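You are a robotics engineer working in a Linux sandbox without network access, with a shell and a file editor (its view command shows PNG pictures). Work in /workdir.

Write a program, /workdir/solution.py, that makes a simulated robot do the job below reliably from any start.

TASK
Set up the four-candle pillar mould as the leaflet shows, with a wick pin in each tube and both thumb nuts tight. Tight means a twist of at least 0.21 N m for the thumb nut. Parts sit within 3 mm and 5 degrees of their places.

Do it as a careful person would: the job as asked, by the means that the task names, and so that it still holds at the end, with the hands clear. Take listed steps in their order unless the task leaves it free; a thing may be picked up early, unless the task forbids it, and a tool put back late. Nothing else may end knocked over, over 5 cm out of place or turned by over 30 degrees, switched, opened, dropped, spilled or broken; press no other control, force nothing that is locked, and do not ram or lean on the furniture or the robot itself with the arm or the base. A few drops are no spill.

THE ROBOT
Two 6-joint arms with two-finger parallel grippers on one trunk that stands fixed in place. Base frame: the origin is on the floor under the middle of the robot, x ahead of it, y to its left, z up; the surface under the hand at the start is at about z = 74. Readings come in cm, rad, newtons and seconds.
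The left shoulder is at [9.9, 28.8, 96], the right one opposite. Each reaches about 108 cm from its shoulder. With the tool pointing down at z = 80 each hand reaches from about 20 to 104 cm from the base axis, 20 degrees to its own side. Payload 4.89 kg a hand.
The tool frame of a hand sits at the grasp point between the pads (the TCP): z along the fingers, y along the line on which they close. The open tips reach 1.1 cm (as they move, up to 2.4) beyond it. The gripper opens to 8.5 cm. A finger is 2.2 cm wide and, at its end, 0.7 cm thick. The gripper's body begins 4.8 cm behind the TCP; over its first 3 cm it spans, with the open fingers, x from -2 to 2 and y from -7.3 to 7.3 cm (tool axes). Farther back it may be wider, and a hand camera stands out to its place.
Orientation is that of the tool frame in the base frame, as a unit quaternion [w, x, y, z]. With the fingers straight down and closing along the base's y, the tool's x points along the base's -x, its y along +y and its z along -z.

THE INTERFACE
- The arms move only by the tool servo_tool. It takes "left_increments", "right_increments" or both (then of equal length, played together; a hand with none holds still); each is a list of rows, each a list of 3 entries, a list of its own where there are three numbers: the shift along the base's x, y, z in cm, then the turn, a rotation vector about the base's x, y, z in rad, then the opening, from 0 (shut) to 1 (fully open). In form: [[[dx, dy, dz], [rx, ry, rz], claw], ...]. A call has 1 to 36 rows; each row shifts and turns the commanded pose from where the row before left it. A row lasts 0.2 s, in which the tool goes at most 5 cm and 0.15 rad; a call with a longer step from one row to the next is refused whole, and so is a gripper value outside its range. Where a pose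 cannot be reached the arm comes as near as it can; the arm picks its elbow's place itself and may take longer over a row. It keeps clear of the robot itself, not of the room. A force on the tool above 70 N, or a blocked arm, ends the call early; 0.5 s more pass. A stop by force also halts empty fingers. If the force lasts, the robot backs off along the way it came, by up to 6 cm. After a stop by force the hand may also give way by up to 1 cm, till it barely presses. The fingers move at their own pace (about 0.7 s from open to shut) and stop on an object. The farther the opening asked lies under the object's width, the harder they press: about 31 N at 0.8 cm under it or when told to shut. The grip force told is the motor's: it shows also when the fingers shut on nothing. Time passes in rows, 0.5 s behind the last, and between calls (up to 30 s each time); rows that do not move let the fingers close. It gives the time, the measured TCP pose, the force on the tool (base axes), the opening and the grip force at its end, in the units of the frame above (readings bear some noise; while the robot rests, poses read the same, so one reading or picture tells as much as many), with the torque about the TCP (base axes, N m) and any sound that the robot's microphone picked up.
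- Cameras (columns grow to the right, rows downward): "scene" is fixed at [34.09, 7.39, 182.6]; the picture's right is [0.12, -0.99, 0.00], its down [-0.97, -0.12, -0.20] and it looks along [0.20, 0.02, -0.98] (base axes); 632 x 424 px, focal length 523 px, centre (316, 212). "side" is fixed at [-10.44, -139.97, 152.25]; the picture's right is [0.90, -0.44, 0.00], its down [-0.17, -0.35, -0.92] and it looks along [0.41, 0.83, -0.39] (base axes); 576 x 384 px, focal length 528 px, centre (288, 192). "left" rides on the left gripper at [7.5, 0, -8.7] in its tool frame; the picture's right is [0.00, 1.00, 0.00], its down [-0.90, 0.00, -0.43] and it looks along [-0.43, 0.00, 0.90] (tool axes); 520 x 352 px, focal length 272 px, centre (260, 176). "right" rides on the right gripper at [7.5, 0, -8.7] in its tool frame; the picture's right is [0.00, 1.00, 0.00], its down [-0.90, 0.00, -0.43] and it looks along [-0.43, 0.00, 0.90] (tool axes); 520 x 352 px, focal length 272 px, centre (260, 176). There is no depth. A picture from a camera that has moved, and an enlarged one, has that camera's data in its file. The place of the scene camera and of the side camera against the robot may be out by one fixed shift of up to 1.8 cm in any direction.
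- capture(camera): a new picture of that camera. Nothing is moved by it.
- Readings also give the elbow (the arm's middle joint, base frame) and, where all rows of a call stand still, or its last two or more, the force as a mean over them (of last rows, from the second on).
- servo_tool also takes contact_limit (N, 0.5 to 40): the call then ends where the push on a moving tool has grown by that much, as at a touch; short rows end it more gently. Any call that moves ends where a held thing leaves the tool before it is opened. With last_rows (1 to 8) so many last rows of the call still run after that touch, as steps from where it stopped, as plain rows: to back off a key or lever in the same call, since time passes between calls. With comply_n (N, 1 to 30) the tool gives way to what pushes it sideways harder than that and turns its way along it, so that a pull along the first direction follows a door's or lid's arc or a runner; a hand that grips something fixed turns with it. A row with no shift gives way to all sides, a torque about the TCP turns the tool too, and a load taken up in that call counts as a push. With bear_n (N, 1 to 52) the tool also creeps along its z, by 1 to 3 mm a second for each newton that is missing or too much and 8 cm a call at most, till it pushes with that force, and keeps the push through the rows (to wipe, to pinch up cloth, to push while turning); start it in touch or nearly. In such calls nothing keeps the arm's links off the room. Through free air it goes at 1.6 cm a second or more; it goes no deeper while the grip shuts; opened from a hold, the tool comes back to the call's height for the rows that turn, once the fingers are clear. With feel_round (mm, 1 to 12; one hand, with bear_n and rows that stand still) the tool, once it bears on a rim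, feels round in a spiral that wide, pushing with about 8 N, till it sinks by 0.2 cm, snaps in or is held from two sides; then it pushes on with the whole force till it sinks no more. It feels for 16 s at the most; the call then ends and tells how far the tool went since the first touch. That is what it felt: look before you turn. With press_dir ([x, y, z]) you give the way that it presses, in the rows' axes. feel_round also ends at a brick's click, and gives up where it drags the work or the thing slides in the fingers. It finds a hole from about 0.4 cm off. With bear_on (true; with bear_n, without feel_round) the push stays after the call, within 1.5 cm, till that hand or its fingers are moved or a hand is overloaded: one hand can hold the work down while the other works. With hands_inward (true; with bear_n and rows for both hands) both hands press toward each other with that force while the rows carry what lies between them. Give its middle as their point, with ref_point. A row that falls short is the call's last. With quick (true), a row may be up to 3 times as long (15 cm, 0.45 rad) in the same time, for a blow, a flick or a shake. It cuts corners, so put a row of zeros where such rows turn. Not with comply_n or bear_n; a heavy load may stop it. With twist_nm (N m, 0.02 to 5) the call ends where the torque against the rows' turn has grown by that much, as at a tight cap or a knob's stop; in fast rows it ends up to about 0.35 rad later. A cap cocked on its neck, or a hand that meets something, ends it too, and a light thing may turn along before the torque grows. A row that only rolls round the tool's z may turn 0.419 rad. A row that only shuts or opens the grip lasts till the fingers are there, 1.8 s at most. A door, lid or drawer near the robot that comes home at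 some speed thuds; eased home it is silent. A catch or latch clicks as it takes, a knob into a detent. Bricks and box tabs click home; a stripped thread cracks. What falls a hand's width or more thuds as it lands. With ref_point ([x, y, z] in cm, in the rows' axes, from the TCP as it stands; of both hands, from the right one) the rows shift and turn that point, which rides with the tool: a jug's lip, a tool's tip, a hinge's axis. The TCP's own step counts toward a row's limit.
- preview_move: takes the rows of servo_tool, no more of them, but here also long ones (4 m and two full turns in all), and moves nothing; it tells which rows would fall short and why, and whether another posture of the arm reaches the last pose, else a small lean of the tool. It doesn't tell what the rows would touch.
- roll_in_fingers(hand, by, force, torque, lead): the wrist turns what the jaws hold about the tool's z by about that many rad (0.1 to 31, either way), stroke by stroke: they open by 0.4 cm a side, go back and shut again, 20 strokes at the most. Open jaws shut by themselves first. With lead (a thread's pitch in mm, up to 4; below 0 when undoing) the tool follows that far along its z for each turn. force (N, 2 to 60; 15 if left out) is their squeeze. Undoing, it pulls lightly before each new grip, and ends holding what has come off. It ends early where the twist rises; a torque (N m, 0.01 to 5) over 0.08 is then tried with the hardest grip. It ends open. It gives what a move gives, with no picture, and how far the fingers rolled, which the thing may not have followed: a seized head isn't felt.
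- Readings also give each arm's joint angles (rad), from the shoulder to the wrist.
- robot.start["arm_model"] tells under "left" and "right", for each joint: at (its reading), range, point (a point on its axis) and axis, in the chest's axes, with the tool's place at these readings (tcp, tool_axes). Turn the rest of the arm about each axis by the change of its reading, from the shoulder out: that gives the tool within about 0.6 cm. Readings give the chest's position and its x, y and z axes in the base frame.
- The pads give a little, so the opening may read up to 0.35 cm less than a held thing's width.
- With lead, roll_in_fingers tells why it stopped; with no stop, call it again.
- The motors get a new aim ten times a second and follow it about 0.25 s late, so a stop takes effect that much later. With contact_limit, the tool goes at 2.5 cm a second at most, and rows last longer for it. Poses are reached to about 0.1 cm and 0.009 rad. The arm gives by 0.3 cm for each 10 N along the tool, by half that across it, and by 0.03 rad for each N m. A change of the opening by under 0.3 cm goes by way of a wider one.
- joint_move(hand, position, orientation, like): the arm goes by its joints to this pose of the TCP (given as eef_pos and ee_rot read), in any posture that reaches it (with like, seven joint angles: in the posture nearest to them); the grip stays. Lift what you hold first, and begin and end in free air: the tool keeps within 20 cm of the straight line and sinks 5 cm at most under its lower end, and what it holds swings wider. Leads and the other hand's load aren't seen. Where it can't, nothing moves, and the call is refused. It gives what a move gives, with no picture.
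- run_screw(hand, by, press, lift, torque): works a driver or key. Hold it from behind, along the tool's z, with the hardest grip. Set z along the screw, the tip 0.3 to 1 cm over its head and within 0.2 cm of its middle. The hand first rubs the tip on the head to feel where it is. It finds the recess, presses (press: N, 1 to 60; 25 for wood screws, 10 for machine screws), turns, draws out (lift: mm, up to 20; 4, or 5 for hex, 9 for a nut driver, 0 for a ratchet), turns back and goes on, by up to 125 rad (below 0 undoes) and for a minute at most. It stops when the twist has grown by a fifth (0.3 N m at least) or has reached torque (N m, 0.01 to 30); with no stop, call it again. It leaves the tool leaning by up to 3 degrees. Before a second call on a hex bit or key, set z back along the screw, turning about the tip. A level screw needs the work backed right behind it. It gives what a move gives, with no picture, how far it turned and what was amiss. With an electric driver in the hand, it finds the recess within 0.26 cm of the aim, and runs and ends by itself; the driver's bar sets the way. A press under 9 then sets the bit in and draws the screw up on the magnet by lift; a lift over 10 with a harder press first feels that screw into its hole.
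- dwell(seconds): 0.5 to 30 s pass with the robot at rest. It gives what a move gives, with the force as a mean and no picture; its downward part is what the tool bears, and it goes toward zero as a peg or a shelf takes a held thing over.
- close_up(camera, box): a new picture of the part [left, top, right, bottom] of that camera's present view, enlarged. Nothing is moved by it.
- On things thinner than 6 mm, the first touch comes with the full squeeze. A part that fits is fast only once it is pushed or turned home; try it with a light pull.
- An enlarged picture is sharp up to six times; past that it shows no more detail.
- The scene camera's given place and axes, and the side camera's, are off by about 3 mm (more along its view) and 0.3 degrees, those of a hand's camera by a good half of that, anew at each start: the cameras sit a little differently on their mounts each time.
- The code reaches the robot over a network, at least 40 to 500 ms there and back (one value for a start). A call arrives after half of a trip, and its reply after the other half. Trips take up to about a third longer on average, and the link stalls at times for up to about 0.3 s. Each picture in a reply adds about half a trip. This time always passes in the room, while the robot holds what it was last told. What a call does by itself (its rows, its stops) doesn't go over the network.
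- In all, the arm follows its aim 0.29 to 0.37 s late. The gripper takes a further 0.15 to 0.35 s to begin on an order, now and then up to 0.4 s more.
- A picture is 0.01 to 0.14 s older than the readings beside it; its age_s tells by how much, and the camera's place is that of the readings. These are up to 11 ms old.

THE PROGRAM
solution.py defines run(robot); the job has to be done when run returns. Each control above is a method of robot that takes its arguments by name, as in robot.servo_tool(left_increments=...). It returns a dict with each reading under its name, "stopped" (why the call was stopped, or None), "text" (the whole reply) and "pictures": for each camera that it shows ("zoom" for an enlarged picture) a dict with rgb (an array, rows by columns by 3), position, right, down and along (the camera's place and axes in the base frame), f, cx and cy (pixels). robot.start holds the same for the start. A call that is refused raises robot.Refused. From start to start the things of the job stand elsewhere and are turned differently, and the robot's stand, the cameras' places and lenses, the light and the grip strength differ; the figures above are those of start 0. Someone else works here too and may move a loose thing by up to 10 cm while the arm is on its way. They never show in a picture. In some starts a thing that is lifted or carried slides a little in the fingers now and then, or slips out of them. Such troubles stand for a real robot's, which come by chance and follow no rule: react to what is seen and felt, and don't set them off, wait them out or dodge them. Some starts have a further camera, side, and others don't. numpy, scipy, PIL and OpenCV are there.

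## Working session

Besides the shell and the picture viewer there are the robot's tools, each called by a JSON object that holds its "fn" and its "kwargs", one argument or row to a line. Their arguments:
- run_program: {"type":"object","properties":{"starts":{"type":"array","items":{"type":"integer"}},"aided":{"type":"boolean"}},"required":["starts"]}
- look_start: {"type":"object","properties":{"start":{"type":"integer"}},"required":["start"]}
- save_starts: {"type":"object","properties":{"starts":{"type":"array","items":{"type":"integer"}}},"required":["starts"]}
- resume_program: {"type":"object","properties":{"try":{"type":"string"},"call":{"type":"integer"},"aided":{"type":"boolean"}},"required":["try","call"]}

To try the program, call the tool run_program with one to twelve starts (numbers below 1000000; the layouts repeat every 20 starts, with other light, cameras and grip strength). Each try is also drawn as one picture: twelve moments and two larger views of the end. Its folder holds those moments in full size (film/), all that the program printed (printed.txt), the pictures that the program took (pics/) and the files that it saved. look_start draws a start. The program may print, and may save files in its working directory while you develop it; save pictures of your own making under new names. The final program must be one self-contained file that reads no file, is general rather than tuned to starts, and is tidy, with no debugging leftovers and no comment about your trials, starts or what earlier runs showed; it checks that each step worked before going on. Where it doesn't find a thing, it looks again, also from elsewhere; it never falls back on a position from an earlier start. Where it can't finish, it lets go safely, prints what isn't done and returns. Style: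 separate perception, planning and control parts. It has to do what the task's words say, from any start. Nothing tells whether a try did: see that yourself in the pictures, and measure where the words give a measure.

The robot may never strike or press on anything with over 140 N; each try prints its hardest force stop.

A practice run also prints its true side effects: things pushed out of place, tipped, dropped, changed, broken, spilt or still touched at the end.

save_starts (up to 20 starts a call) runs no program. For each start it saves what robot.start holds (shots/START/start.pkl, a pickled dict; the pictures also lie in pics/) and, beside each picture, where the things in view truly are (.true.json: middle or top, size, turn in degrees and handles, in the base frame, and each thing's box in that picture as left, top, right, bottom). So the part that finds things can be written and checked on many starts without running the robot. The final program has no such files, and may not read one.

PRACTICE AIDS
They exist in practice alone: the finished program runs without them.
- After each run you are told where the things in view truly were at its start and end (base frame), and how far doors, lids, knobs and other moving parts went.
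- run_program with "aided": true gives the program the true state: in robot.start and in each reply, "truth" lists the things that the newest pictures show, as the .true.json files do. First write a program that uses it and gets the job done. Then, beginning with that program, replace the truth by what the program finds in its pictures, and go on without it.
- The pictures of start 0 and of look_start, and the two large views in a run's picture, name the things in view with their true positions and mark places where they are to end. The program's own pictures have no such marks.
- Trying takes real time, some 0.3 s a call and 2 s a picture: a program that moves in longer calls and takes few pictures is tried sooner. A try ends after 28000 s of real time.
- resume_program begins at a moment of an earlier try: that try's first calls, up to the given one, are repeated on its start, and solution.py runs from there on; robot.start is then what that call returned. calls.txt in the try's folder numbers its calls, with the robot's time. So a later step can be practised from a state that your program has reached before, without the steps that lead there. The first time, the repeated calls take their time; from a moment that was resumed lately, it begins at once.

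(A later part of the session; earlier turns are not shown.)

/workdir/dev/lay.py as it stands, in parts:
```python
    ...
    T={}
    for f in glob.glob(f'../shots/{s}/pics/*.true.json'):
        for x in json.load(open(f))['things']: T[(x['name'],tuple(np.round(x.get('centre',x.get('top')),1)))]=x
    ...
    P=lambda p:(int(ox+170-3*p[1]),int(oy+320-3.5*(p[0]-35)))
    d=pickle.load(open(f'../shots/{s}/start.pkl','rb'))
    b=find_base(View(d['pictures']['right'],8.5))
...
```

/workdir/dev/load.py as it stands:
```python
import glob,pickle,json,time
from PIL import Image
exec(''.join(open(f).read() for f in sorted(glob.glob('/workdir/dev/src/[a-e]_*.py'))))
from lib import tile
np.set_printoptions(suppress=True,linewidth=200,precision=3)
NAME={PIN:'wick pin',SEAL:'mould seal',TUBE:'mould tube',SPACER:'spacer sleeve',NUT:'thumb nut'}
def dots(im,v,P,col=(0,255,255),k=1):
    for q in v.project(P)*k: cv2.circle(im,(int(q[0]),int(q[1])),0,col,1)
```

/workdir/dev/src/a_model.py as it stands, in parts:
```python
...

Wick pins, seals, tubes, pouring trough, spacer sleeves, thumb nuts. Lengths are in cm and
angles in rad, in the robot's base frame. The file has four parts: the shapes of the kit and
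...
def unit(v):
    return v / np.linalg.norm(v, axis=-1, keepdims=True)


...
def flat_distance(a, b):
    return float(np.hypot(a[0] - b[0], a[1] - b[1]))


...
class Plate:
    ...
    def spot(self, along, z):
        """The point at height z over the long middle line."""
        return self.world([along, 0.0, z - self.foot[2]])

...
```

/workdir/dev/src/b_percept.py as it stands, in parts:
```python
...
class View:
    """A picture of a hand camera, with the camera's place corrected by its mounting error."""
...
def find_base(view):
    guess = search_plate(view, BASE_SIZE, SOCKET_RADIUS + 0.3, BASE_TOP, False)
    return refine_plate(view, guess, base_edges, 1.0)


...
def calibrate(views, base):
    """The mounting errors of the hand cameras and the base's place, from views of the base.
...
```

View /workdir/dev/m.png

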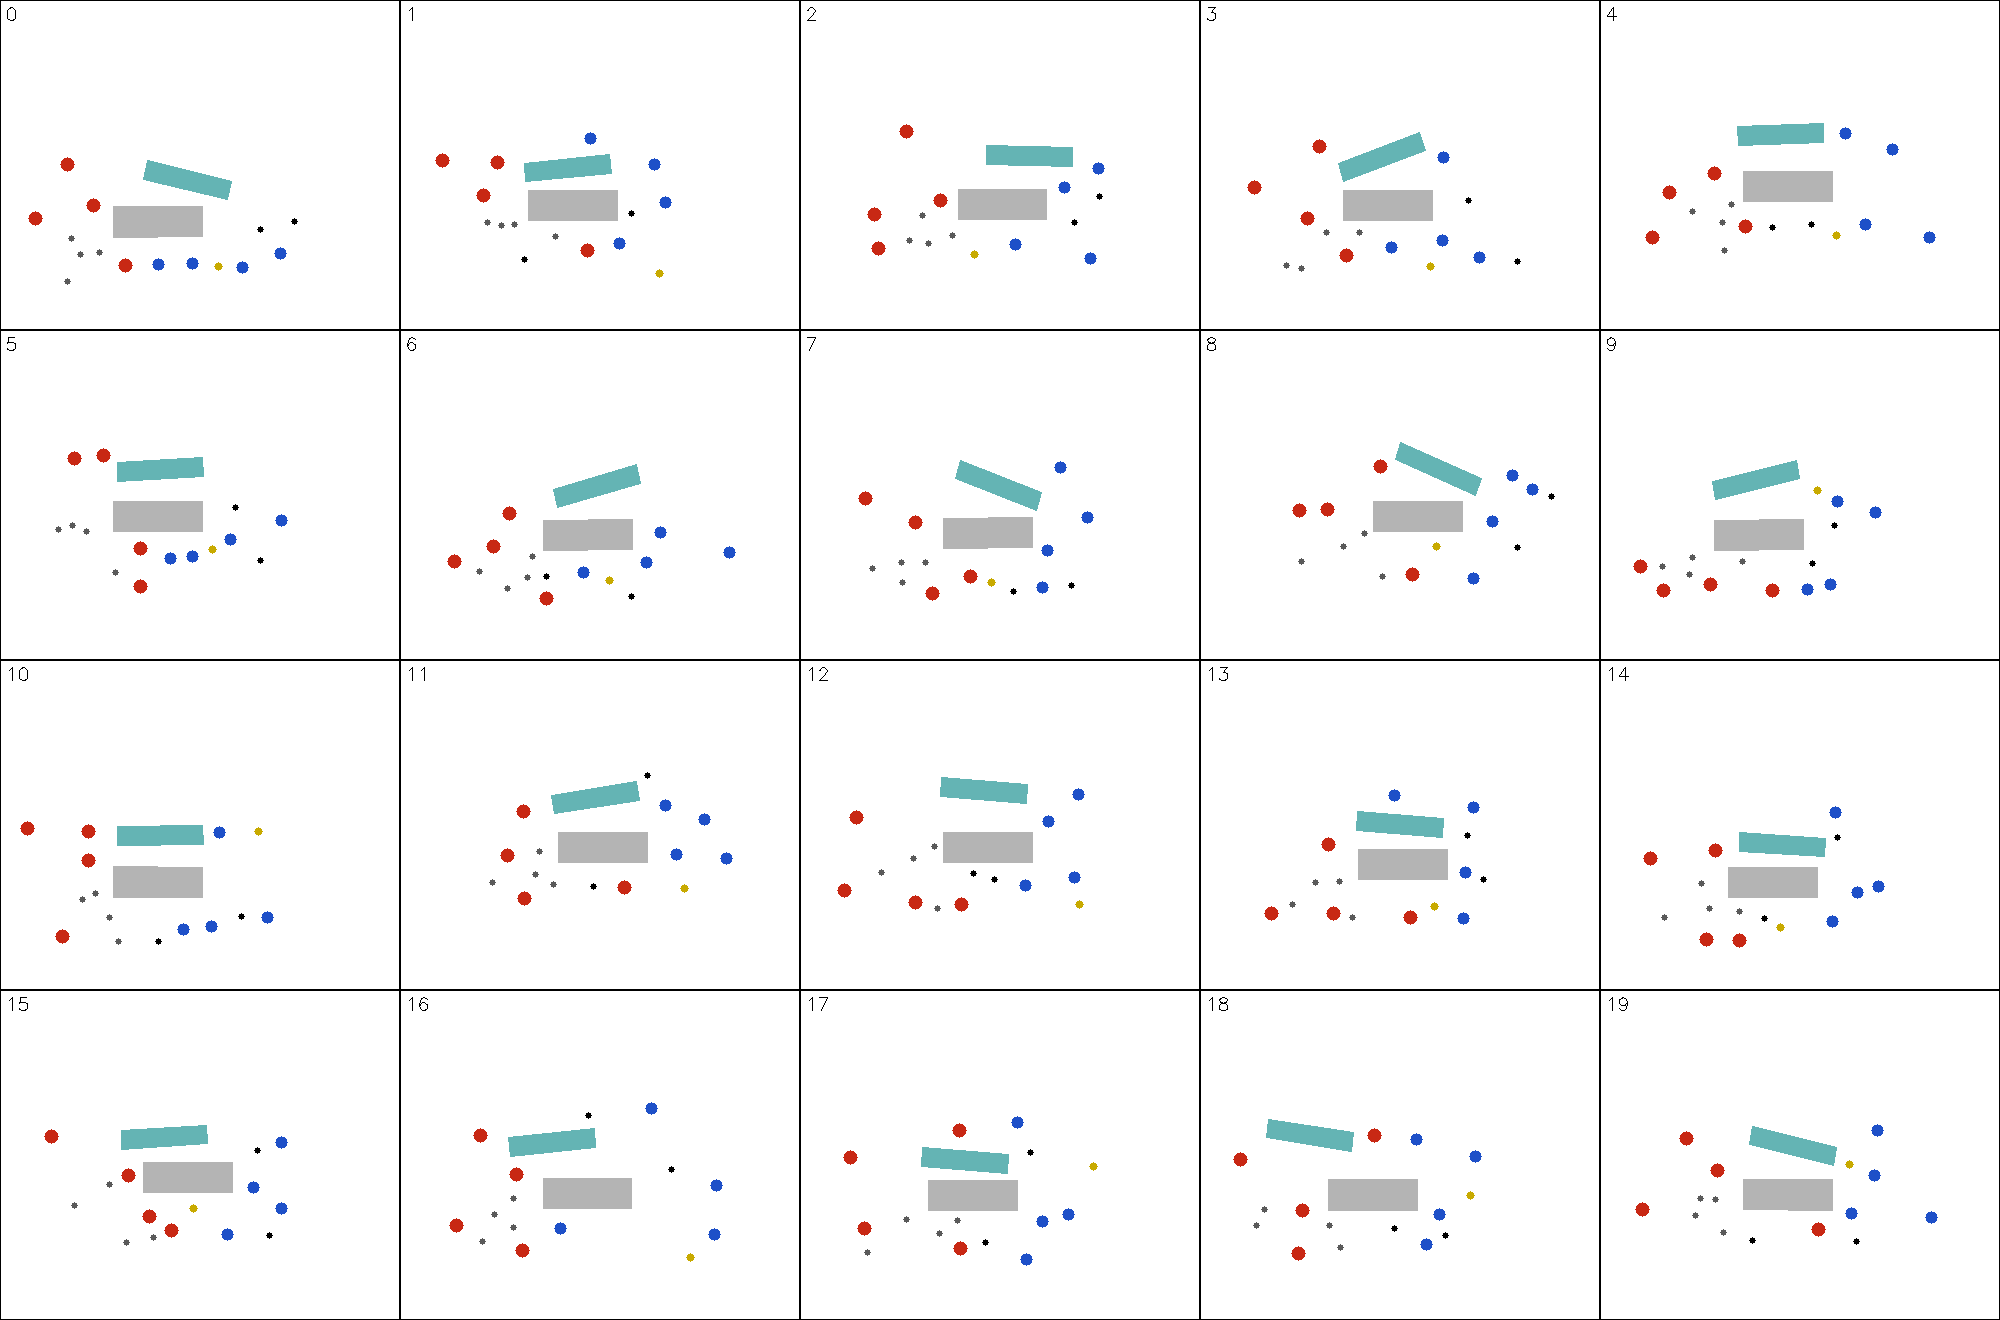

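View /workdir/start0/pics/000_right.png

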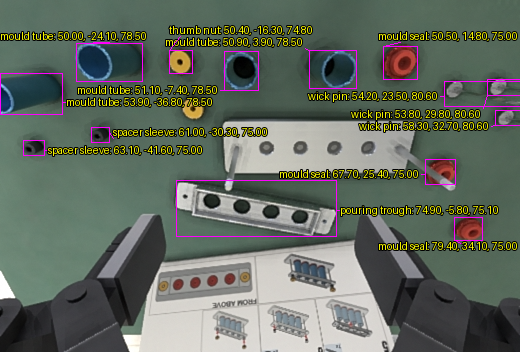

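View /workdir/start0/pics/000_side.png

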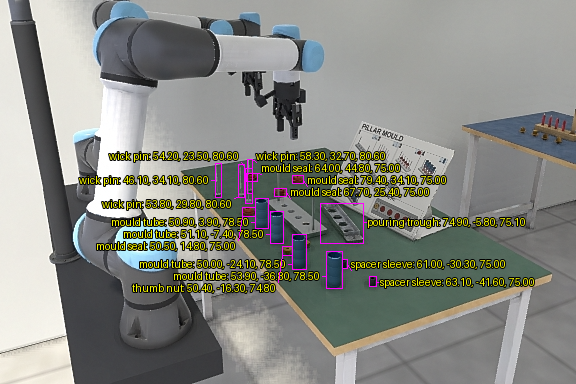

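```bash
cd /workdir/dev; cat > reach.py <<'E'
from load import *
d=pickle.load(open('../shots/0/start.pkl','rb'))
print(d.keys())
M=d['arm_model']
for h in M:
    print(h); 
    if isinstance(M[h],dict):
        for k,v in M[h].items(): print('  ',k,v)
    else: print(M[h])
E
python3 reach.py; ls ../runs; cat ../runs/011*/calls.txt | head -50
```

```text
dict_keys(['stopped', 'text', 't', 'left_eef_pos', 'left_ee_rot', 'left_ft_force', 'left_wrist_torque', 'left_finger_gap', 'left_grasp_force', 'left_joint angles', 'left_elbow', 'right_eef_pos', 'right_ee_rot', 'right_ft_force', 'right_wrist_torque', 'right_finger_gap', 'right_grasp_force', 'right_joint angles', 'right_elbow', 'chest position', 'chest axes', 'pictures', 'arm_model'])
left
   at [-0.28746, 0.23213, 0.0, 1.48248, 1.71479, 1.5708, -0.28763]
   range [[-2.96706, 2.96706], [-1.65806, 1.95477], [0.0, 0.0], [0.03491, 2.86234], [-1.15192, 4.76475], [-2.96706, 2.96706], [-3.05433, 3.05433]]
   point [[6.0, 42.0, 0.0], [9.91, 28.77, 0.0], [9.91, 28.77, 0.0], [15.58, 44.1, 41.36], [52.78, 55.1, 35.74], [56.38, 42.92, 35.74], [65.97, 45.76, 25.74]]
   axis [[0.0, 0.0, -1.0], [-0.2835, 0.959, 0.0], [0.0, 0.0, 0.0], [-0.2835, 0.959, 0.0], [0.2835, -0.959, 0.0], [0.959, 0.2835, 0.0001], [-0.0001, 0.0, 1.0]]
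   slides [False, False, False, False, False, False, False]
   tcp [65.97, 45.76, 11.54]
   tool_axes [[-1.0, 0.0002, -0.0001], [0.0002, 1.0, 0.0], [0.0001, 0.0, -1.0]]
right
   at [0.41836, 0.27559, 0.0, 1.42227, 1.69873, 1.56992, 0.41905]
   range [[-2.96706, 2.96706], [-1.65806, 1.95477], [0.0, 0.0], [0.03491, 2.86234], [-1.15192, 4.76475], [-2.96706, 2.96706], [-3.05433, 3.05433]]
   point [[6.0, -42.0, 0.0], [0.39, -29.39, 0.0], [0.39, -29.39, 0.0], [16.28, -36.66, 40.9], [51.81, -20.86, 35.93], [46.65, -9.26, 35.93], [55.79, -5.19, 25.94]]
   axis [[0.0, 0.0, 1.0], [-0.4063, 0.9137, 0.0], [0.0, 0.0, 0.0], [-0.4063, 0.9137, 0.0], [0.4063, -0.9137, 0.0], [-0.9137, -0.4063, -0.0009], [0.0005, 0.0012, -1.0]]
   slides [False, False, False, False, False, False, False]
   tcp [55.8, -5.17, 11.74]
   tool_axes [[-1.0, 0.0006, -0.0005], [0.0006, 1.0, 0.0012], [0.0005, 0.0012, -1.0]]
002_start1
003_start1
004_start1
005_start1
006_start1
007_start1
008_start1
009_start1
010_start1
011_start1
1 3.2 s servo_tool
2 6.3 s servo_tool
3 7.8 s servo_tool
4 8.0 s close_up
5 9.8 s servo_tool
6 11.2 s servo_tool
7 12.7 s servo_tool
8 14.0 s servo_tool
9 15.4 s servo_tool
10 16.9 s servo_tool
11 18.4 s servo_tool
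12 18.4 s close_up
13 20.4 s servo_tool
14 22.4 s servo_tool
15 24.7 s servo_tool
16 26.6 s servo_tool
17 26.8 s capture
18 27.1 s close_up
19 28.7 s servo_tool
20 30.1 s servo_tool
21 31.5 s servo_tool
22 32.9 s servo_tool
23 34.4 s servo_tool
24 37.0 s servo_tool
25 38.5 s servo_tool
26 40.4 s servo_tool
27 43.2 s servo_tool
28 44.8 s servo_tool
29 45.0 s close_up
30 46.7 s servo_tool
31 48.2 s servo_tool
32 49.6 s servo_tool
33 51.0 s servo_tool
34 52.4 s servo_tool
35 52.6 s close_up
36 54.5 s servo_tool
37 56.6 s servo_tool
38 59.0 s servo_tool
39 61.0 s servo_tool
40 61.2 s capture
41 61.5 s close_up
42 63.0 s servo_tool
43 64.4 s servo_tool
44 65.8 s servo_tool
45 67.3 s servo_tool
46 68.7 s servo_tool
47 70.1 s servo_tool
48 72.8 s servo_tool
49 74.2 s servo_tool
50 76.0 s servo_tool
```

```bash
cd /workdir/dev; cat > reach.py <<'E'
from load import *
S={'left':np.array([6,42.]),'right':np.array([6,-42.])}
def slack(h,p,z):
    r=np.sqrt(flat_distance(p,S[h])**2-13.4**2)-10
    return 83.7-np.hypot(r,z+24.2-96)
for s in range(20):
    T={}
    for f in glob.glob(f'../shots/{s}/pics/*.true.json'):
        for x in json.load(open(f))['things']: T[(x['name'],tuple(np.round(x.get('centre',x.get('top')),1)))]=x
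    d=pickle.load(open(f'../shots/{s}/start.pkl','rb'))
    b=find_base(View(d['pictures']['right'],8.5))
    sp=sorted([b.spot(a,0) for a in SOCKETS+STUDS],key=lambda p:-p[1])
    print(s,b.foot[:2].round(),'L->base',np.array([slack('left',p,96) for p in sp]).round().astype(int),'R->base',np.array([slack('right',p,96) for p in sp]).round().astype(int),
     *[f"{n[-5:]} {[ (int(slack('left',c,96)),int(slack('right',c,96))) for (m,c) in T if m==n]}".replace(', ',',') for n in ('wick pin','mould seal','pouring trough')])
E
python3 reach.py
```

```text
0 [63.  4.] L->base [27 25 23 20 17 14] R->base [ 9 12 15 19 22 24] k pin [(46,4),(39,4),(35,0),(37,9)]  seal [(25,0),(31,-12),(36,18),(16,-14)] rough [(7,12)]
1 [68. -1.] L->base [21 19 17 14 11  8] R->base [ 9 12 15 18 20 22] k pin [(30,1),(30,5),(28,8),(25,19)]  seal [(24,-4),(15,-21),(14,-7),(21,28)] rough [(7,6)]
2 [ 68. -11.] L->base [17 14 11  8  4  1] R->base [14 17 20 22 24 25] k pin [(25,8),(33,9),(31,14),(25,18)]  seal [(37,3),(29,-3),(5,-12),(19,8)] rough [(-6,11)]
3 [68. -6.] L->base [19 17 14 11  7  4] R->base [12 15 18 20 22 24] k pin [(41,7),(40,12),(28,12),(23,19)]  seal [(22,-13),(27,5),(8,-6),(30,21)] rough [(2,6)]
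4 [73. -6.] L->base [15 13 10  7  4  1] R->base [ 8 10 13 16 18 19] k pin [(27,0),(33,15),(27,9),(21,7)]  seal [(24,-8),(24,15),(36,-5),(15,-2)] rough [(-2,0)]
5 [73.  4.] L->base [18 17 15 12  9  7] R->base [ 2  5  8 11 13 16] k pin [(26,-9),(25,-2),(24,-7),(32,11)]  seal [(32,20),(23,12),(6,-20),(4,-14)] rough [(1,-1)]
6 [68. -6.] L->base [19 17 14 11  7  4] R->base [12 15 17 20 22 24] k pin [(36,2),(26,12),(37,12),(32,15)]  seal [(18,-1),(28,1),(34,-5),(33,23)] rough [(0,8)]
7 [68. -6.] L->base [19 16 14 10  7  4] R->base [12 14 17 19 22 23] k pin [(35,0),(36,10),(32,6),(29,12)]  seal [(17,-13),(20,2),(34,19),(24,24)] rough [(0,8)]
8 [ 73. -16.] L->base [10  7  4  1 -3 -6] R->base [13 15 17 19 21 22] k pin [(31,6),(16,14),(22,12),(21,26)]  seal [(15,1),(15,31),(-2,1),(18,-3)] rough [(-11,7)]
9 [68.  4.] L->base [23 21 19 16 13 10] R->base [ 6  9 12 15 18 20] k pin [(31,3),(35,-2),(36,5),(26,15)]  seal [(41,0),(26,27),(36,12),(36,-8)] rough [(4,0)]
10 [63.  4.] L->base [27 25 23 20 17 14] R->base [ 9 12 16 19 22 24] k pin [(35,2),(32,5),(41,18),(37,12)]  seal [(17,-8),(45,2),(17,-23),(25,-2)] rough [(10,7)]
11 [ 73. -11.] L->base [13 10  7  4  1 -3] R->base [11 13 16 18 20 21] k pin [(30,2),(17,6),(23,10),(22,16)]  seal [(9,-5),(30,13),(22,1),(9,29)] rough [(-4,3)]
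12 [73. -6.] L->base [15 13 10  7  4  1] R->base [ 8 11 13 16 18 19] k pin [(28,-1),(16,4),(31,18),(22,2)]  seal [(34,-8),(25,22),(32,11),(14,-18)] rough [(-4,0)]
13 [ 68. -11.] L->base [17 14 11  8  4  1] R->base [15 17 20 22 24 25] k pin [(35,6),(24,13),(27,7),(30,23)]  seal [(17,34),(16,3),(39,2),(32,17)] rough [(1,10)]
14 [63. -1.] L->base [26 23 21 18 14 11] R->base [12 15 19 22 24 26] k pin [(40,0),(29,4),(34,11),(31,18)]  seal [(20,1),(37,23),(42,15),(26,-12)] rough [(8,13)]
15 [73. -6.] L->base [15 13 10  7  4  1] R->base [ 8 11 13 16 18 19] k pin [(29,-3),(33,16),(21,1),(27,21)]  seal [(24,16),(17,3),(11,-21),(23,23)] rough [(2,1)]
16 [68. -6.] L->base [19 17 14 11  7  4] R->base [11 14 17 20 22 23] k pin [(38,4),(30,3),(31,10),(24,4)]  seal [(35,16),(10,-15),(35,-4),(18,0)] rough [(5,0)]
17 [68. -1.] L->base [22 19 17 14 11  8] R->base [ 9 12 15 18 20 22] k pin [(41,2),(30,7),(29,17),(23,18)]  seal [(17,-17),(28,24),(36,-2),(1,-1)] rough [(8,6)]
18 [68. -1.] L->base [21 19 17 14 10  8] R->base [ 9 12 15 18 20 22] k pin [(35,-4),(31,-5),(32,20),(29,13)]  seal [(28,4),(18,-19),(39,10),(0,2)] rough [(8,-8)]
19 [68. -6.] L->base [19 17 14 11  7  4] R->base [12 14 17 20 22 24] k pin [(26,1),(30,3),(24,5),(31,13)]  seal [(11,-13),(12,31),(17,0),(31,-10)] rough [(0,7)]
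```

```bash
cd /workdir; df -h . | tail -1; ls runs/011*/ runs/011*/pics | head -60; cat runs/011*/pics/$(ls runs/011*/pics | grep json | tail -1); echo; head -c 600 shots/0/pics/000_scene.true.json; echo; python3 -c "
import pickle,glob
S=pickle.load(open(glob.glob('runs/011*')[0]+'/shots.pkl','rb'))
k=list(S)[-1]; print(list(S)); print({a:b for a,b in S[k].items() if a!='rgb' and a!='r'}); print({a:b for a,b in S[k]['r'].items() if a!='truth'})
"
```

```text
/dev/vda        252G  1.6G   80G   2% /
runs/011_start1/:
calls.txt
film
film.png
log.txt
pics
printed.txt
shots.pkl
solution.py

runs/011_start1/pics:
161_left.json
161_left.png
162_zoom.json
162_zoom.png
169_zoom.json
169_zoom.png
172_zoom.json
172_zoom.png
178_zoom.json
178_zoom.png
182_left.json
182_left.png
183_zoom.json
183_zoom.png
190_zoom.json
190_zoom.png
193_zoom.json
193_zoom.png
200_zoom.json
200_zoom.png
204_left.json
204_left.png
205_zoom.json
205_zoom.png
212_zoom.json
212_zoom.png
216_zoom.json
216_zoom.png
226_zoom.json
226_zoom.png
230_left.json
230_left.png
231_zoom.json
231_zoom.png
237_zoom.json
237_zoom.png
{"position": [67.79, 14.52, 104.63], "right": [1.0, 0.0027, -0.0024], "down": [0.0034, -0.9023, 0.4313], "along": [-0.001, -0.4313, -0.9023], "f": 770.3, "cx": 254.9, "cy": 310.0, "age_s": 0.032}
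{"time_s": 0.0, "things": [{"name": "wick pin", "centre": [46.1, 34.1, 80.6], "size": [2.2, 2.2, 13.2], "yaw": -97.0, "tilt": 0, "foot_top_z": [74.0, 87.2], "box": [179, 238, 201, 253]}, {"name": "mould seal", "centre": [67.7, 25.4, 75.0], "size": [4.4, 4.4, 2.0], "yaw": -130.0, "tilt": 0, "foot_top_z": [74.0, 76.0], "box": [241, 143, 262, 164]}, {"name": "mould tube", "centre": [50.9, 3.9, 78.5], "size": [4.0, 4.0, 9.0], "yaw": -105.0, "tilt": 0, "foot_top_z": [74.0, 83.0], "box": [333, 225, 355, 252]}, {"name": "wick pin", "centre": [53.8, 29.8, 80.6], "size": [2.2, 2.2, 13.2], "yaw": -86.0,
['seal0_over', 'seal0_held', 'seal0_done', 'seal1_look', 'seal1_grip', 'seal1_over', 'seal1_held', 'seal1_done', 'seal2_look', 'seal2_grip', 'seal2_over', 'seal2_held', 'seal2_done', 'seal3_look', 'seal3_grip', 'seal3_over', 'seal3_held', 'seal3_done']
{'position': array([ 67.79,  14.52, 104.63]), 'right': array([ 1.    ,  0.0027, -0.0024]), 'down': array([ 0.0034, -0.9023,  0.4313]), 'along': array([-0.001 , -0.4313, -0.9023]), 'f': 770.3, 'cx': 254.9, 'cy': 310.0, 'age_s': 0.032, 'h': 'left'}
{'stopped': None, 'text': "t: 305.9\nleft_eef_pos: [67.78, 6.91, 95.94]\nleft_ee_rot: [0.0, 0.706, 0.708, -0.001]\nleft_ft_force: [0.1, -0.1, 0.3]\nleft_mean force: [-0.18, -0.06, 0.6]\nleft_wrist_torque: [0.01, -0.01, 0.01]\nleft_finger_gap: 4.25\nleft_grasp_force: 0.1\nleft_joint angles: [0.326, 0.557, 0.0, 1.323, 1.88, 1.567, -1.244]\nleft_elbow: [26.84, 34.09, 132.04]\nright_eef_pos: [44.92, -50.09, 109.98]\nright_ee_rot: [0.0, 0.0, 1.0, 0.0]\nright_ft_force: [-0.6, -0.1, 0.4]\nright_mean force: [0.13, -0.02, 0.1]\nright_wrist_torque: [-0.01, 0.0, 0.01]\nright_finger_gap: 8.51\nright_grasp_force: 0.0\nright_joint angles: [-0.548, -0.279, 0.0, 1.918, 1.639, 1.571, -0.548]\nright_elbow: [-3.95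, -34.8, 137.14]\nleft joints allow a turn about the tool's z of: [1.745, -4.189]\nchest position: [-0.0, 0.0, 96.01]\nchest axes: [[1.0, 0.0, 0.0], [0.0, 1.0, 0.0], [0.0, 0.0, 1.0]]", 't': 305.9, 'left_eef_pos': [67.78, 6.91, 95.94], 'left_ee_rot': [0.0, 0.706, 0.708, -0.001], 'left_ft_force': [0.1, -0.1, 0.3], 'left_mean force': [-0.18, -0.06, 0.6], 'left_wrist_torque': [0.01, -0.01, 0.01], 'left_finger_gap': 4.25, 'left_grasp_force': 0.1, 'left_joint angles': [0.326, 0.557, 0.0, 1.323, 1.88, 1.567, -1.244], 'left_elbow': [26.84, 34.09, 132.04], 'right_eef_pos': [44.92, -50.09, 109.98], 'right_ee_rot': [0.0, 0.0, 1.0, 0.0], 'right_ft_force': [-0.6, -0.1, 0.4], 'right_mean force': [0.13, -0.02, 0.1], 'right_wrist_torque': [-0.01, 0.0, 0.01], 'right_finger_gap': 8.51, 'right_grasp_force': 0.0, 'right_joint angles': [-0.548, -0.279, 0.0, 1.918, 1.639, 1.571, -0.548], 'right_elbow': [-3.95, -34.8, 137.14], "left joints allow a turn about the tool's z of": [1.745, -4.189], 'chest position': [-0.0, 0.0, 96.01], 'chest axes': [[1.0, 0.0, 0.0], [0.0, 1.0, 0.0], [0.0, 0.0, 1.0]]}
```

```bash
cd /workdir/dev; cat > src/c_plan.py <<'E'


# =============================================================================================
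# Planning
# =============================================================================================

POINTING_DOWN = Rotation.from_quat([0, 1, 0, 0])
SAFE_LEVEL = STUD_TOP + 1.5
ARM_LENGTH, ARM_OFFSET, WRIST_LENGTH, TOOL_LENGTH = 83.7, 13.4, 10.0, 24.2


@dataclass
class Pose:
    """A pose of the TCP. At yaw 0 the camera is on the robot's side and the jaws close along y."""
    position: np.ndarray
    rotation: Rotation

    @classmethod
    def of(cls, position, yaw=0.0, tilt=0.0, roll=0.0):
        return cls(np.array(position, float),
                   Rotation.from_euler("ZYX", [yaw, tilt, roll]) * POINTING_DOWN)

    @property
    def angles(self):
        return (self.rotation * POINTING_DOWN.inv()).as_euler("ZYX")

    def shifted(self, shift):
        return Pose(self.position + shift, self.rotation)

    def at_height(self, z):
        return self.shifted((z - self.position[2]) * UP)

    def world(self, local):
        return self.position + self.rotation.apply(local)

    def local(self, world):
        return self.rotation.inv().apply(world - self.position)


def spare_reach(shoulder, pose):
    """By how much the arm falls short of being stretched out at this pose."""
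    tool = pose.rotation.apply(UP)
    wrist = pose.position - TOOL_LENGTH * tool - shoulder
    out = np.sqrt(max(wrist[:2] @ wrist[:2] - ARM_OFFSET ** 2, 0))
    lean = np.arctan2(tool[:2] @ unit(wrist[:2]), -tool[2])
    return ARM_LENGTH - np.hypot(out - WRIST_LENGTH * np.cos(lean),
                                 wrist[2] - WRIST_LENGTH * np.sin(lean))


def within_reach(shoulder, pose, spare=2.0):
    """The pose, drawn toward the shoulder as far as the arm needs."""
    for _ in range(3):
        lack = max(spare - spare_reach(shoulder, pose), 0)
        pose = pose.shifted(lack * unit((shoulder - pose.position) * [1, 1, 0]))
    return pose


def viewpoint(target, distance, yaw=0.0, tilt=0.0, off_axis=0.15):
    """The pose from which the camera has the target in the part of its view above the fingers."""
    pose = Pose.of(np.zeros(3), yaw, tilt)
    sight = CAMERA_AXES @ [0, -np.sin(off_axis), np.cos(off_axis)]
    return pose.shifted(target - pose.world(CAMERA_AT + distance * sight))


def path_rows(start, goal, opening, stride=4.5):
    """Rows along a straight line, starting and ending gently."""
    shift, turn = goal.position - start.position, goal.angles - start.angles
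    steps = max(np.linalg.norm(shift) / stride, np.abs(turn).sum() / 0.14)
    ease = [0.3, 0.7] if steps > 1.5 else [0.5] if steps > 0.4 else []
    weights = ease + [1.0] * int(np.ceil(max(steps - 2 * sum(ease), 0 if ease else 1))) + ease[::-1]
    shares = np.r_[0, np.cumsum(weights)] / sum(weights)
    poses = [Pose.of(start.position + s * shift, *(start.angles + s * turn)) for s in shares]
    return [[(b.position - a.position).tolist(),
             (b.rotation * a.rotation.inv()).as_rotvec().tolist(), opening]
            for a, b in zip(poses, poses[1:])]
E
cat > src/d_control.py <<'E'


# =============================================================================================
# Control
# =============================================================================================

STILL = [0.0, 0.0, 0.0]


class Arm:
    """One arm with its gripper and camera."""

    def __init__(self, robot, side):
        self.robot, self.side = robot, side
        self.reading = robot.start
        self.opening = min(self.gap / FULL_GAP, 1.0)
        self.mount = np.zeros(6)
        self.shoulder = np.add(robot.start["chest position"], robot.start["arm_model"][side]["point"][0])

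    @property
    def pose(self):
        w, x, y, z = self.reading[f"{self.side}_ee_rot"]
        return Pose(np.array(self.reading[f"{self.side}_eef_pos"], float),
                    Rotation.from_quat([x, y, z, w]))

    @property
    def gap(self):
        return float(self.reading[f"{self.side}_finger_gap"])

    def play(self, rows, **options):
        """Runs the rows and comes to rest. Tells whether something stopped them."""
        rows = rows + [[STILL, STILL, self.opening]] * 2
        for first in range(0, len(rows), 36):
            self.reading = self.robot.servo_tool(
                **{f"{self.side}_increments": rows[first:first + 36]}, **options)
            if self.reading["stopped"]:
                return True
        return False

    def move(self, goal, gap=None, stride=4.5, **options):
        if gap is not None:
            self.opening = min(gap / FULL_GAP, 1.0)
        return self.play(path_rows(self.pose, goal, self.opening, stride), **options)

    def look(self):
        picture = self.robot.capture(camera=self.side)["pictures"][self.side]
        return View(picture, self.gap, self.mount)
E
cat > hook.py <<'E'


# ---- development hooks ----
import pickle as _pk, time as _tm
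_LOG=[]; _T0=_tm.time()
def log(*a): print(*a,file=open('log.txt','a'))
def keep(tag,**d):
    _pk.dump(dict(tag=tag,**d),open('rec.pkl','ab'))
class _Spy:
    def __init__(s,robot): s._r=robot; s.start=robot.start; s.Refused=robot.Refused; s.n=0; s.last=robot.start
    def __getattr__(s,name):
        f=getattr(s._r,name)
        def g(**k):
            r=f(**k); s.n+=1; s.last=r
            d={a:b for a,b in r.items() if a!='pictures'}
            pics={c:dict(p,rgb=cv2.imencode('.png',p['rgb'])[1].tobytes()) for c,p in (r.get('pictures') or {}).items()}
            keep('call',n=s.n,name=name,args=k,reply=d,pics=pics)
            extra=[l for l in r['text'].split('\n') if not l.startswith(('left_','right_','chest','t:','left joints','right joints'))]
            if name not in('capture','close_up') and (extra or r['stopped']): log(f"   [{s.n} t={r.get('t')}] {name}",r['stopped'] and r['stopped'][:70],[l[:260] for l in extra if l!=r['stopped'] and 'changed by as much' not in l])
            return r
        return g
E
cat > exp.py <<'E'
def run(robot):
    robot=_Spy(robot); np.set_printoptions(suppress=True,linewidth=200,precision=3)
    arms={h:Arm(robot,h) for h in('left','right')}
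    park={'left':Pose.of([42,48,110]),'right':Pose.of([42,-48,110])}
    arms['left'].move(park['left'],8.5)
    base=None; views={}
    for h,sg in (('right',-1),('left',1)):
        a=arms[h]; views[h]=[]
        def look(tag,pose):
            a.move(within_reach(a.shoulder,pose)); v=a.look(); keep('view',label=tag,n=robot.n,h=h,gap=a.gap); return v
        if h=='left': look('outer',viewpoint(np.array([66,30,74.]),47,0,0.1,0.25))
        v=look('mid',viewpoint(np.array([66,-6-sg*-6,74.]),47,0,0.1,0.25))
        b=find_base(v); log(h,'base',b.foot,b.angle,b.score); base=base or b; views[h].append(v)
        c=base.spot(0,BASE_TOP)
        for yaw,tilt,dist in ((sg*1.4,0.15,36),(0,0,27),(-sg*1.4,0.15,36)):
            views[h].append(look('cal',viewpoint(c,dist,yaw,tilt,0.15)))
        if h=='right': look('outer',viewpoint(np.array([66,-42,74.]),47,0,0.1,0.25))
        a.move(park[h])
        log(h,calibrate({h:views[h]},base))
    log(calibrate(views,base)); log('t',robot.last['t'],_tm.time()-_T0)
E
cat > mk.sh <<'E'
#!/bin/bash
# mk.sh exp | dev | final
cd /workdir
case $1 in
 exp) cat dev/src/[a-e]_*.py dev/hook.py dev/exp.py > solution.py;;
 dev) cat dev/src/[a-e]_*.py dev/hook.py dev/trace.py > solution.py;;
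 final) cat dev/src/[a-e]_*.py > solution.py;;
esac
python3 -c "import ast;ast.parse(open('solution.py').read())"; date
E
./mk.sh exp; python3 - <<'E'
from load import *
for a in ((np.array([66,30,74.]),47,0,0.1,0.25),(np.array([70,0,75.6]),27,0,0,.15),(np.array([70,0,75.6]),36,1.4,.15,.15)):
    p=viewpoint(*a); print(p.position,p.world(CAMERA_AT),p.angles)
r=path_rows(Pose.of([50,0,100],1.4,.15),Pose.of([60,30,110],-1.4,0),1); print(len(r),max(np.linalg.norm(x[1]) for x in r))
for d in (0.05,1.5,2,6,7,9,30): print([round(x[0][0],2) for x in path_rows(Pose.of([0,0,0]),Pose.of([d,0,0]),1)])
E
```

```text
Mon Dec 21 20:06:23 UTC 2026
[ 68.165  29.97  111.351] [ 61.555  30.    120.788] [0.  0.1 0. ]
[69.677 -0.03  92.705] [ 62.157   0.    101.435] [0. 0. 0.]
[ 70.189   0.92  101.467] [ 69.118  -5.116 111.223] [1.4  0.15 0.  ]
24 0.1274549800591812
[0.05]
[1.5]
[1.0, 1.0]
[1.5, 3.0, 1.5]
[1.05, 2.45, 2.45, 1.05]
[1.35, 3.15, 3.15, 1.35]
[1.29, 3.0, 4.29, 4.29, 4.29, 4.29, 4.29, 3.0, 1.29]
```

{"fn": "run_program", "kwargs": {
  "starts": [0,2,8,11,13,16]
}}

```text
start 0: the program ran to its end; ended at 49 s after 23 calls; force stops 0; side effects: none; picture: runs/012_start0/film.png
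truly, at the start (base frame, cm): wick pin middle [46.1, 34.1, 80.6], turned -97.0 degrees; mould seal middle [67.7, 25.4, 75.0], turned -130.0 degrees; mould tube middle [50.9, 3.9, 78.5], turned -105.0 degrees; wick pin middle [53.8, 29.8, 80.6], turned -86.0 degrees; mould seal middle [64.0, 44.8, 75.0], turned -116.0 degrees; mould tube middle [51.1, -7.4, 78.5], turned -176.0 degrees; wick pin middle [58.3, 32.7, 80.6], turned -76.0 degrees; mould seal middle [50.5, 14.8, 75.0], turned 167.0 degrees; mould tube middle [53.9, -36.8, 78.5], turned -24.0 degrees; wick pin middle [54.2, 23.5, 80.6], turned -106.0 degrees; mould seal middle [79.4, 34.1, 75.0], turned -16.0 degrees; mould tube middle [50.0, -24.1, 78.5], turned -130.0 degrees; pouring trough middle [74.9, -5.8, 75.1], turned -102.0 degrees; spacer sleeve middle [61.0, -30.3, 75.0], turned 26.0 degrees; spacer sleeve middle [63.1, -41.6, 75.0], turned 20.0 degrees; thumb nut middle [50.4, -16.3, 74.8], turned 101.0 degrees
truly, at the end (base frame, cm): wick pin middle [46.1, 34.1, 80.6], turned -97.0 degrees; mould seal middle [67.7, 25.4, 75.0], turned -130.0 degrees; mould tube middle [50.9, 3.9, 78.5], turned -105.0 degrees; wick pin middle [53.8, 29.8, 80.6], turned -86.0 degrees; mould seal middle [64.0, 44.8, 75.0], turned -116.0 degrees; mould tube middle [51.1, -7.4, 78.5], turned -176.0 degrees; wick pin middle [58.3, 32.7, 80.6], turned -76.0 degrees; mould seal middle [50.5, 14.8, 75.0], turned 167.0 degrees; mould tube middle [53.9, -36.8, 78.5], turned -24.0 degrees; wick pin middle [54.2, 23.5, 80.6], turned -106.0 degrees; mould seal middle [79.4, 34.1, 75.0], turned -16.0 degrees; mould tube middle [50.0, -24.1, 78.5], turned -130.0 degrees; pouring trough middle [74.9, -5.8, 75.1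], turned -102.0 degrees; spacer sleeve middle [61.0, -30.3, 75.0], turned 26.0 degrees; spacer sleeve middle [63.1, -41.6, 75.0], turned 20.0 degrees; thumb nut middle [50.4, -16.3, 74.8], turned 101.0 degrees

start 2: the program ran to its end; ended at 52 s after 23 calls; force stops 0; side effects: none; picture: runs/012_start2/film.png
truly, at the start (base frame, cm): wick pin middle [64.8, 15.9, 80.6], turned -60.0 degrees; mould seal middle [55.4, 30.5, 75.0], turned 130.0 degrees; mould tube middle [78.2, -42.7, 78.5], turned -104.0 degrees; wick pin middle [57.6, 20.3, 80.6], turned -53.0 degrees; mould seal middle [65.2, 31.9, 75.0], turned 117.0 degrees; mould tube middle [56.7, -15.1, 78.5], turned -158.0 degrees; wick pin middle [57.0, 13.8, 80.6], turned -98.0 degrees; mould seal middle [89.0, 21.2, 75.0], turned -133.0 degrees; mould tube middle [72.9, -31.6, 78.5], turned -28.0 degrees; wick pin middle [59.1, 5.8, 80.6], turned -81.0 degrees; mould seal middle [69.2, 10.0, 75.0], turned 162.0 degrees; mould tube middle [52.7, -40.3, 78.5], turned -61.0 degrees; pouring trough middle [81.9, -19.8, 75.1], turned 89.0 degrees; spacer sleeve middle [70.4, -43.0, 75.0], turned -59.0 degrees; spacer sleeve middle [63.0, -34.8, 75.0], turned 82.0 degrees; thumb nut middle [53.7, -1.5, 74.8], turned -77.0 degrees
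truly, at the end (base frame, cm): wick pin middle [64.8, 15.9, 80.6], turned -60.0 degrees; mould seal middle [55.4, 30.5, 75.0], turned 130.0 degrees; mould tube middle [78.2, -42.7, 78.5], turned -104.0 degrees; wick pin middle [57.6, 20.3, 80.6], turned -53.0 degrees; mould seal middle [65.2, 31.9, 75.0], turned 117.0 degrees; mould tube middle [56.7, -15.1, 78.5], turned -158.0 degrees; wick pin middle [57.0, 13.8, 80.6], turned -98.0 degrees; mould seal middle [89.0, 21.2, 75.0], turned -133.0 degrees; mould tube middle [72.9, -31.6, 78.5], turned -28.0 degrees; wick pin middle [59.1, 5.8, 80.6], turned -81.0 degrees; mould seal middle [69.2, 10.0, 75.0], turned 162.0 degrees; mould tube middle [52.7, -40.3, 78.5], turned -61.0 degrees; pouring trough middle [81.9, -19.8, 75.1], turned 89.0 degrees; spacer sleeve middle [70.4, -43.0, 75.0], turned -59.0 degrees; spacer sleeve middle [63.0, -34.8, 75.0], turned 82.0 degrees; thumb nut middle [53.7, -1.5, 74.8], turned -77.0 degrees

start 8: the program ran to its end; ended at 50 s after 23 calls; force stops 0; side effects: none; picture: runs/012_start8/film.png
truly, at the start (base frame, cm): wick pin middle [60.3, 22.9, 80.6], turned -127.0 degrees; mould seal middle [75.1, 14.3, 75.0], turned -84.0 degrees; mould tube middle [80.8, -54.1, 78.5], turned -41.0 degrees; wick pin middle [68.4, 1.9, 80.6], turned -83.0 degrees; mould seal middle [56.6, -14.0, 75.0], turned 14.0 degrees; mould tube middle [55.5, -34.6, 78.5], turned 66.0 degrees; wick pin middle [64.7, 9.0, 80.6], turned -97.0 degrees; mould seal middle [87.4, -3.6, 75.0], turned 141.0 degrees; mould tube middle [71.7, -40.9, 78.5], turned -146.0 degrees; wick pin middle [56.1, -4.2, 80.6], turned -110.0 degrees; mould seal middle [75.0, 23.6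, 75.0], turned -71.0 degrees; mould tube middle [84.9, -47.4, 78.5], turned -171.0 degrees; pouring trough middle [86.7, -22.7, 75.1], turned 69.0 degrees; spacer sleeve middle [64.3, -49.0, 75.0], turned 48.0 degrees; spacer sleeve middle [79.0, -60.6, 75.0], turned -23.0 degrees; thumb nut middle [64.5, -22.1, 74.8], turned -26.0 degrees
truly, at the end (base frame, cm): wick pin middle [60.3, 22.9, 80.6], turned -127.0 degrees; mould seal middle [75.1, 14.3, 75.0], turned -84.0 degrees; mould tube middle [80.8, -54.1, 78.5], turned -41.0 degrees; wick pin middle [68.4, 1.9, 80.6], turned -83.0 degrees; mould seal middle [56.6, -14.0, 75.0], turned 14.0 degrees; mould tube middle [55.5, -34.6, 78.5], turned 66.0 degrees; wick pin middle [64.7, 9.0, 80.6], turned -97.0 degrees; mould seal middle [87.4, -3.6, 75.0], turned 141.0 degrees; mould tube middle [71.7, -40.9, 78.5], turned -146.0 degrees; wick pin middle [56.1, -4.2, 80.6], turned -110.0 degrees; mould seal middle [75.0, 23.6, 75.0], turned -71.0 degrees; mould tube middle [84.9, -47.4, 78.5], turned -171.0 degrees; pouring trough middle [86.7, -22.7, 75.1], turned 69.0 degrees; spacer sleeve middle [64.3, -49.0, 75.0], turned 48.0 degrees; spacer sleeve middle [79.0, -60.6, 75.0], turned -23.0 degrees; thumb nut middle [64.5, -22.1, 74.8], turned -26.0 degrees

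start 11: the program ran to its end; ended at 49 s after 23 calls; force stops 0; side effects: none; picture: runs/012_start11/film.png
truly, at the start (base frame, cm): wick pin middle [62.9, 25.9, 80.6], turned -66.0 degrees; mould seal middle [83.2, 15.6, 75.0], turned -135.0 degrees; mould tube middle [69.7, -52.1, 78.5], turned 21.0 degrees; wick pin middle [71.8, 10.2, 80.6], turned -58.0 degrees; mould seal middle [58.3, 15.1, 75.0], turned 37.0 degrees; mould tube middle [71.0, -35.4, 78.5], turned 46.0 degrees; wick pin middle [65.2, 11.6, 80.6], turned -115.0 degrees; mould seal middle [70.6, 20.7, 75.0], turned 124.0 degrees; mould tube middle [84.9, -31.7, 78.5], turned 18.0 degrees; wick pin middle [62.4, 5.4, 80.6], turned -95.0 degrees; mould seal middle [61.3, -18.2, 75.0], turned -58.0 degrees; mould tube middle [80.9, -44.7, 78.5], turned -79.0 degrees; pouring trough middle [87.1, -8.5, 75.1], turned 98.0 degrees; spacer sleeve middle [93.3, -25.7, 75.0], turned -178.0 degrees; spacer sleeve middle [61.6, -7.8, 75.0], turned 119.0 degrees; thumb nut middle [61.1, -38.0, 74.8], turned -153.0 degrees
truly, at the end (base frame, cm): wick pin middle [62.9, 25.9, 80.6], turned -66.0 degrees; mould seal middle [83.2, 15.6, 75.0], turned -135.0 degrees; mould tube middle [69.7, -52.1, 78.5], turned 21.0 degrees; wick pin middle [71.8, 10.2, 80.6], turned -58.0 degrees; mould seal middle [58.3, 15.1, 75.0], turned 37.0 degrees; mould tube middle [71.0, -35.4, 78.5], turned 46.0 degrees; wick pin middle [65.2, 11.6, 80.6], turned -115.0 degrees; mould seal middle [70.6, 20.7, 75.0], turned 124.0 degrees; mould tube middle [84.9, -31.7, 78.5], turned 18.0 degrees; wick pin middle [62.4, 5.4, 80.6], turned -95.0 degrees; mould seal middle [61.3, -18.2,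 75.0], turned -58.0 degrees; mould tube middle [80.9, -44.7, 78.5], turned -79.0 degrees; pouring trough middle [87.1, -8.5, 75.1], turned 98.0 degrees; spacer sleeve middle [93.3, -25.7, 75.0], turned -178.0 degrees; spacer sleeve middle [61.6, -7.8, 75.0], turned 119.0 degrees; thumb nut middle [61.1, -38.0, 74.8], turned -153.0 degrees

start 13: the program ran to its end; ended at 49 s after 23 calls; force stops 0; side effects: none; picture: runs/012_start13/film.png
truly, at the start (base frame, cm): wick pin middle [56.6, 25.8, 80.6], turned -72.0 degrees; mould seal middle [52.9, -13.5, 75.0], turned 139.0 degrees; mould tube middle [65.8, -31.7, 78.5], turned 98.0 degrees; wick pin middle [63.1, 10.3, 80.6], turned -77.0 degrees; mould seal middle [73.8, 13.8, 75.0], turned -168.0 degrees; mould tube middle [52.7, -31.0, 78.5], turned -95.0 degrees; wick pin middle [63.0, 18.2, 80.6], turned -54.0 degrees; mould seal middle [54.0, 32.8, 75.0], turned 69.0 degrees; mould tube middle [84.4, -34.5, 78.5], turned 22.0 degrees; wick pin middle [52.9, 5.7, 80.6], turned -64.0 degrees; mould seal middle [54.1, 12.1, 75.0], turned -171.0 degrees; mould tube middle [87.7, -8.3, 78.5], turned 94.0 degrees; pouring trough middle [79.4, -10.0, 75.1], turned -94.0 degrees; spacer sleeve middle [63.6, -37.9, 75.0], turned -46.0 degrees; spacer sleeve middle [76.2, -32.6, 75.0], turned -115.0 degrees; thumb nut middle [56.1, -21.4, 74.8], turned 147.0 degrees
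truly, at the end (base frame, cm): wick pin middle [56.6, 25.8, 80.6], turned -72.0 degrees; mould seal middle [52.9, -13.5, 75.0], turned 139.0 degrees; mould tube middle [65.8, -31.7, 78.5], turned 98.0 degrees; wick pin middle [63.1, 10.3, 80.6], turned -77.0 degrees; mould seal middle [73.8, 13.8, 75.0], turned -168.0 degrees; mould tube middle [52.7, -31.0, 78.5], turned -95.0 degrees; wick pin middle [63.0, 18.2, 80.6], turned -54.0 degrees; mould seal middle [54.0, 32.8, 75.0], turned 69.0 degrees; mould tube middle [84.4, -34.5, 78.5], turned 22.0 degrees; wick pin middle [52.9, 5.7, 80.6], turned -64.0 degrees; mould seal middle [54.1, 12.1, 75.0], turned -171.0 degrees; mould tube middle [87.7, -8.3, 78.5], turned 94.0 degrees; pouring trough middle [79.4, -10.0, 75.1], turned -94.0 degrees; spacer sleeve middle [63.6, -37.9, 75.0], turned -46.0 degrees; spacer sleeve middle [76.2, -32.6, 75.0], turned -115.0 degrees; thumb nut middle [56.1, -21.4, 74.8], turned 147.0 degrees

start 16: the program ran to its end; ended at 57 s after 23 calls; force stops 0; side effects: none; picture: runs/012_start16/film.png
truly, at the start (base frame, cm): wick pin middle [54.5, 29.2, 80.6], turned -60.0 degrees; mould seal middle [52.0, 15.8, 75.0], turned 87.0 degrees; mould tube middle [56.6, -48.2, 78.5], turned -12.0 degrees; wick pin middle [62.4, 25.3, 80.6], turned -63.0 degrees; mould seal middle [85.0, 30.0, 75.0], turned 168.0 degrees; mould tube middle [92.5, -27.0, 78.5], turned -132.0 degrees; wick pin middle [58.5, 18.8, 80.6], turned -79.0 degrees; mould seal middle [59.1, 37.8, 75.0], turned 45.0 degrees; mould tube middle [58.3, 3.2, 78.5], turned -136.0 degrees; wick pin middle [67.0, 19.0, 80.6], turned -126.0 degrees; mould seal middle [73.6, 18.0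, 75.0], turned -20.0 degrees; mould tube middle [70.7, -48.9, 78.5], turned 83.0 degrees; pouring trough middle [82.9, 5.9, 75.1], turned 95.0 degrees; spacer sleeve middle [90.6, -6.3, 75.0], turned 21.0 degrees; spacer sleeve middle [75.2, -33.9, 75.0], turned 94.0 degrees; thumb nut middle [50.0, -40.0, 74.8], turned 179.0 degrees
truly, at the end (base frame, cm): wick pin middle [54.5, 29.2, 80.6], turned -60.0 degrees; mould seal middle [52.0, 15.8, 75.0], turned 87.0 degrees; mould tube middle [56.6, -48.2, 78.5], turned -12.0 degrees; wick pin middle [62.4, 25.3, 80.6], turned -63.0 degrees; mould seal middle [85.0, 30.0, 75.0], turned 168.0 degrees; mould tube middle [92.5, -27.0, 78.5], turned -132.0 degrees; wick pin middle [58.5, 18.8, 80.6], turned -79.0 degrees; mould seal middle [59.1, 37.8, 75.0], turned 45.0 degrees; mould tube middle [58.3, 3.2, 78.5], turned -136.0 degrees; wick pin middle [67.0, 19.0, 80.6], turned -126.0 degrees; mould seal middle [73.6, 18.0, 75.0], turned -20.0 degrees; mould tube middle [70.7, -48.9, 78.5], turned 83.0 degrees; pouring trough middle [82.9, 5.9, 75.1], turned 95.0 degrees; spacer sleeve middle [90.6, -6.3, 75.0], turned 21.0 degrees; spacer sleeve middle [75.2, -33.9, 75.0], turned 94.0 degrees; thumb nut middle [50.0, -40.0, 74.8], turned 179.0 degrees
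```

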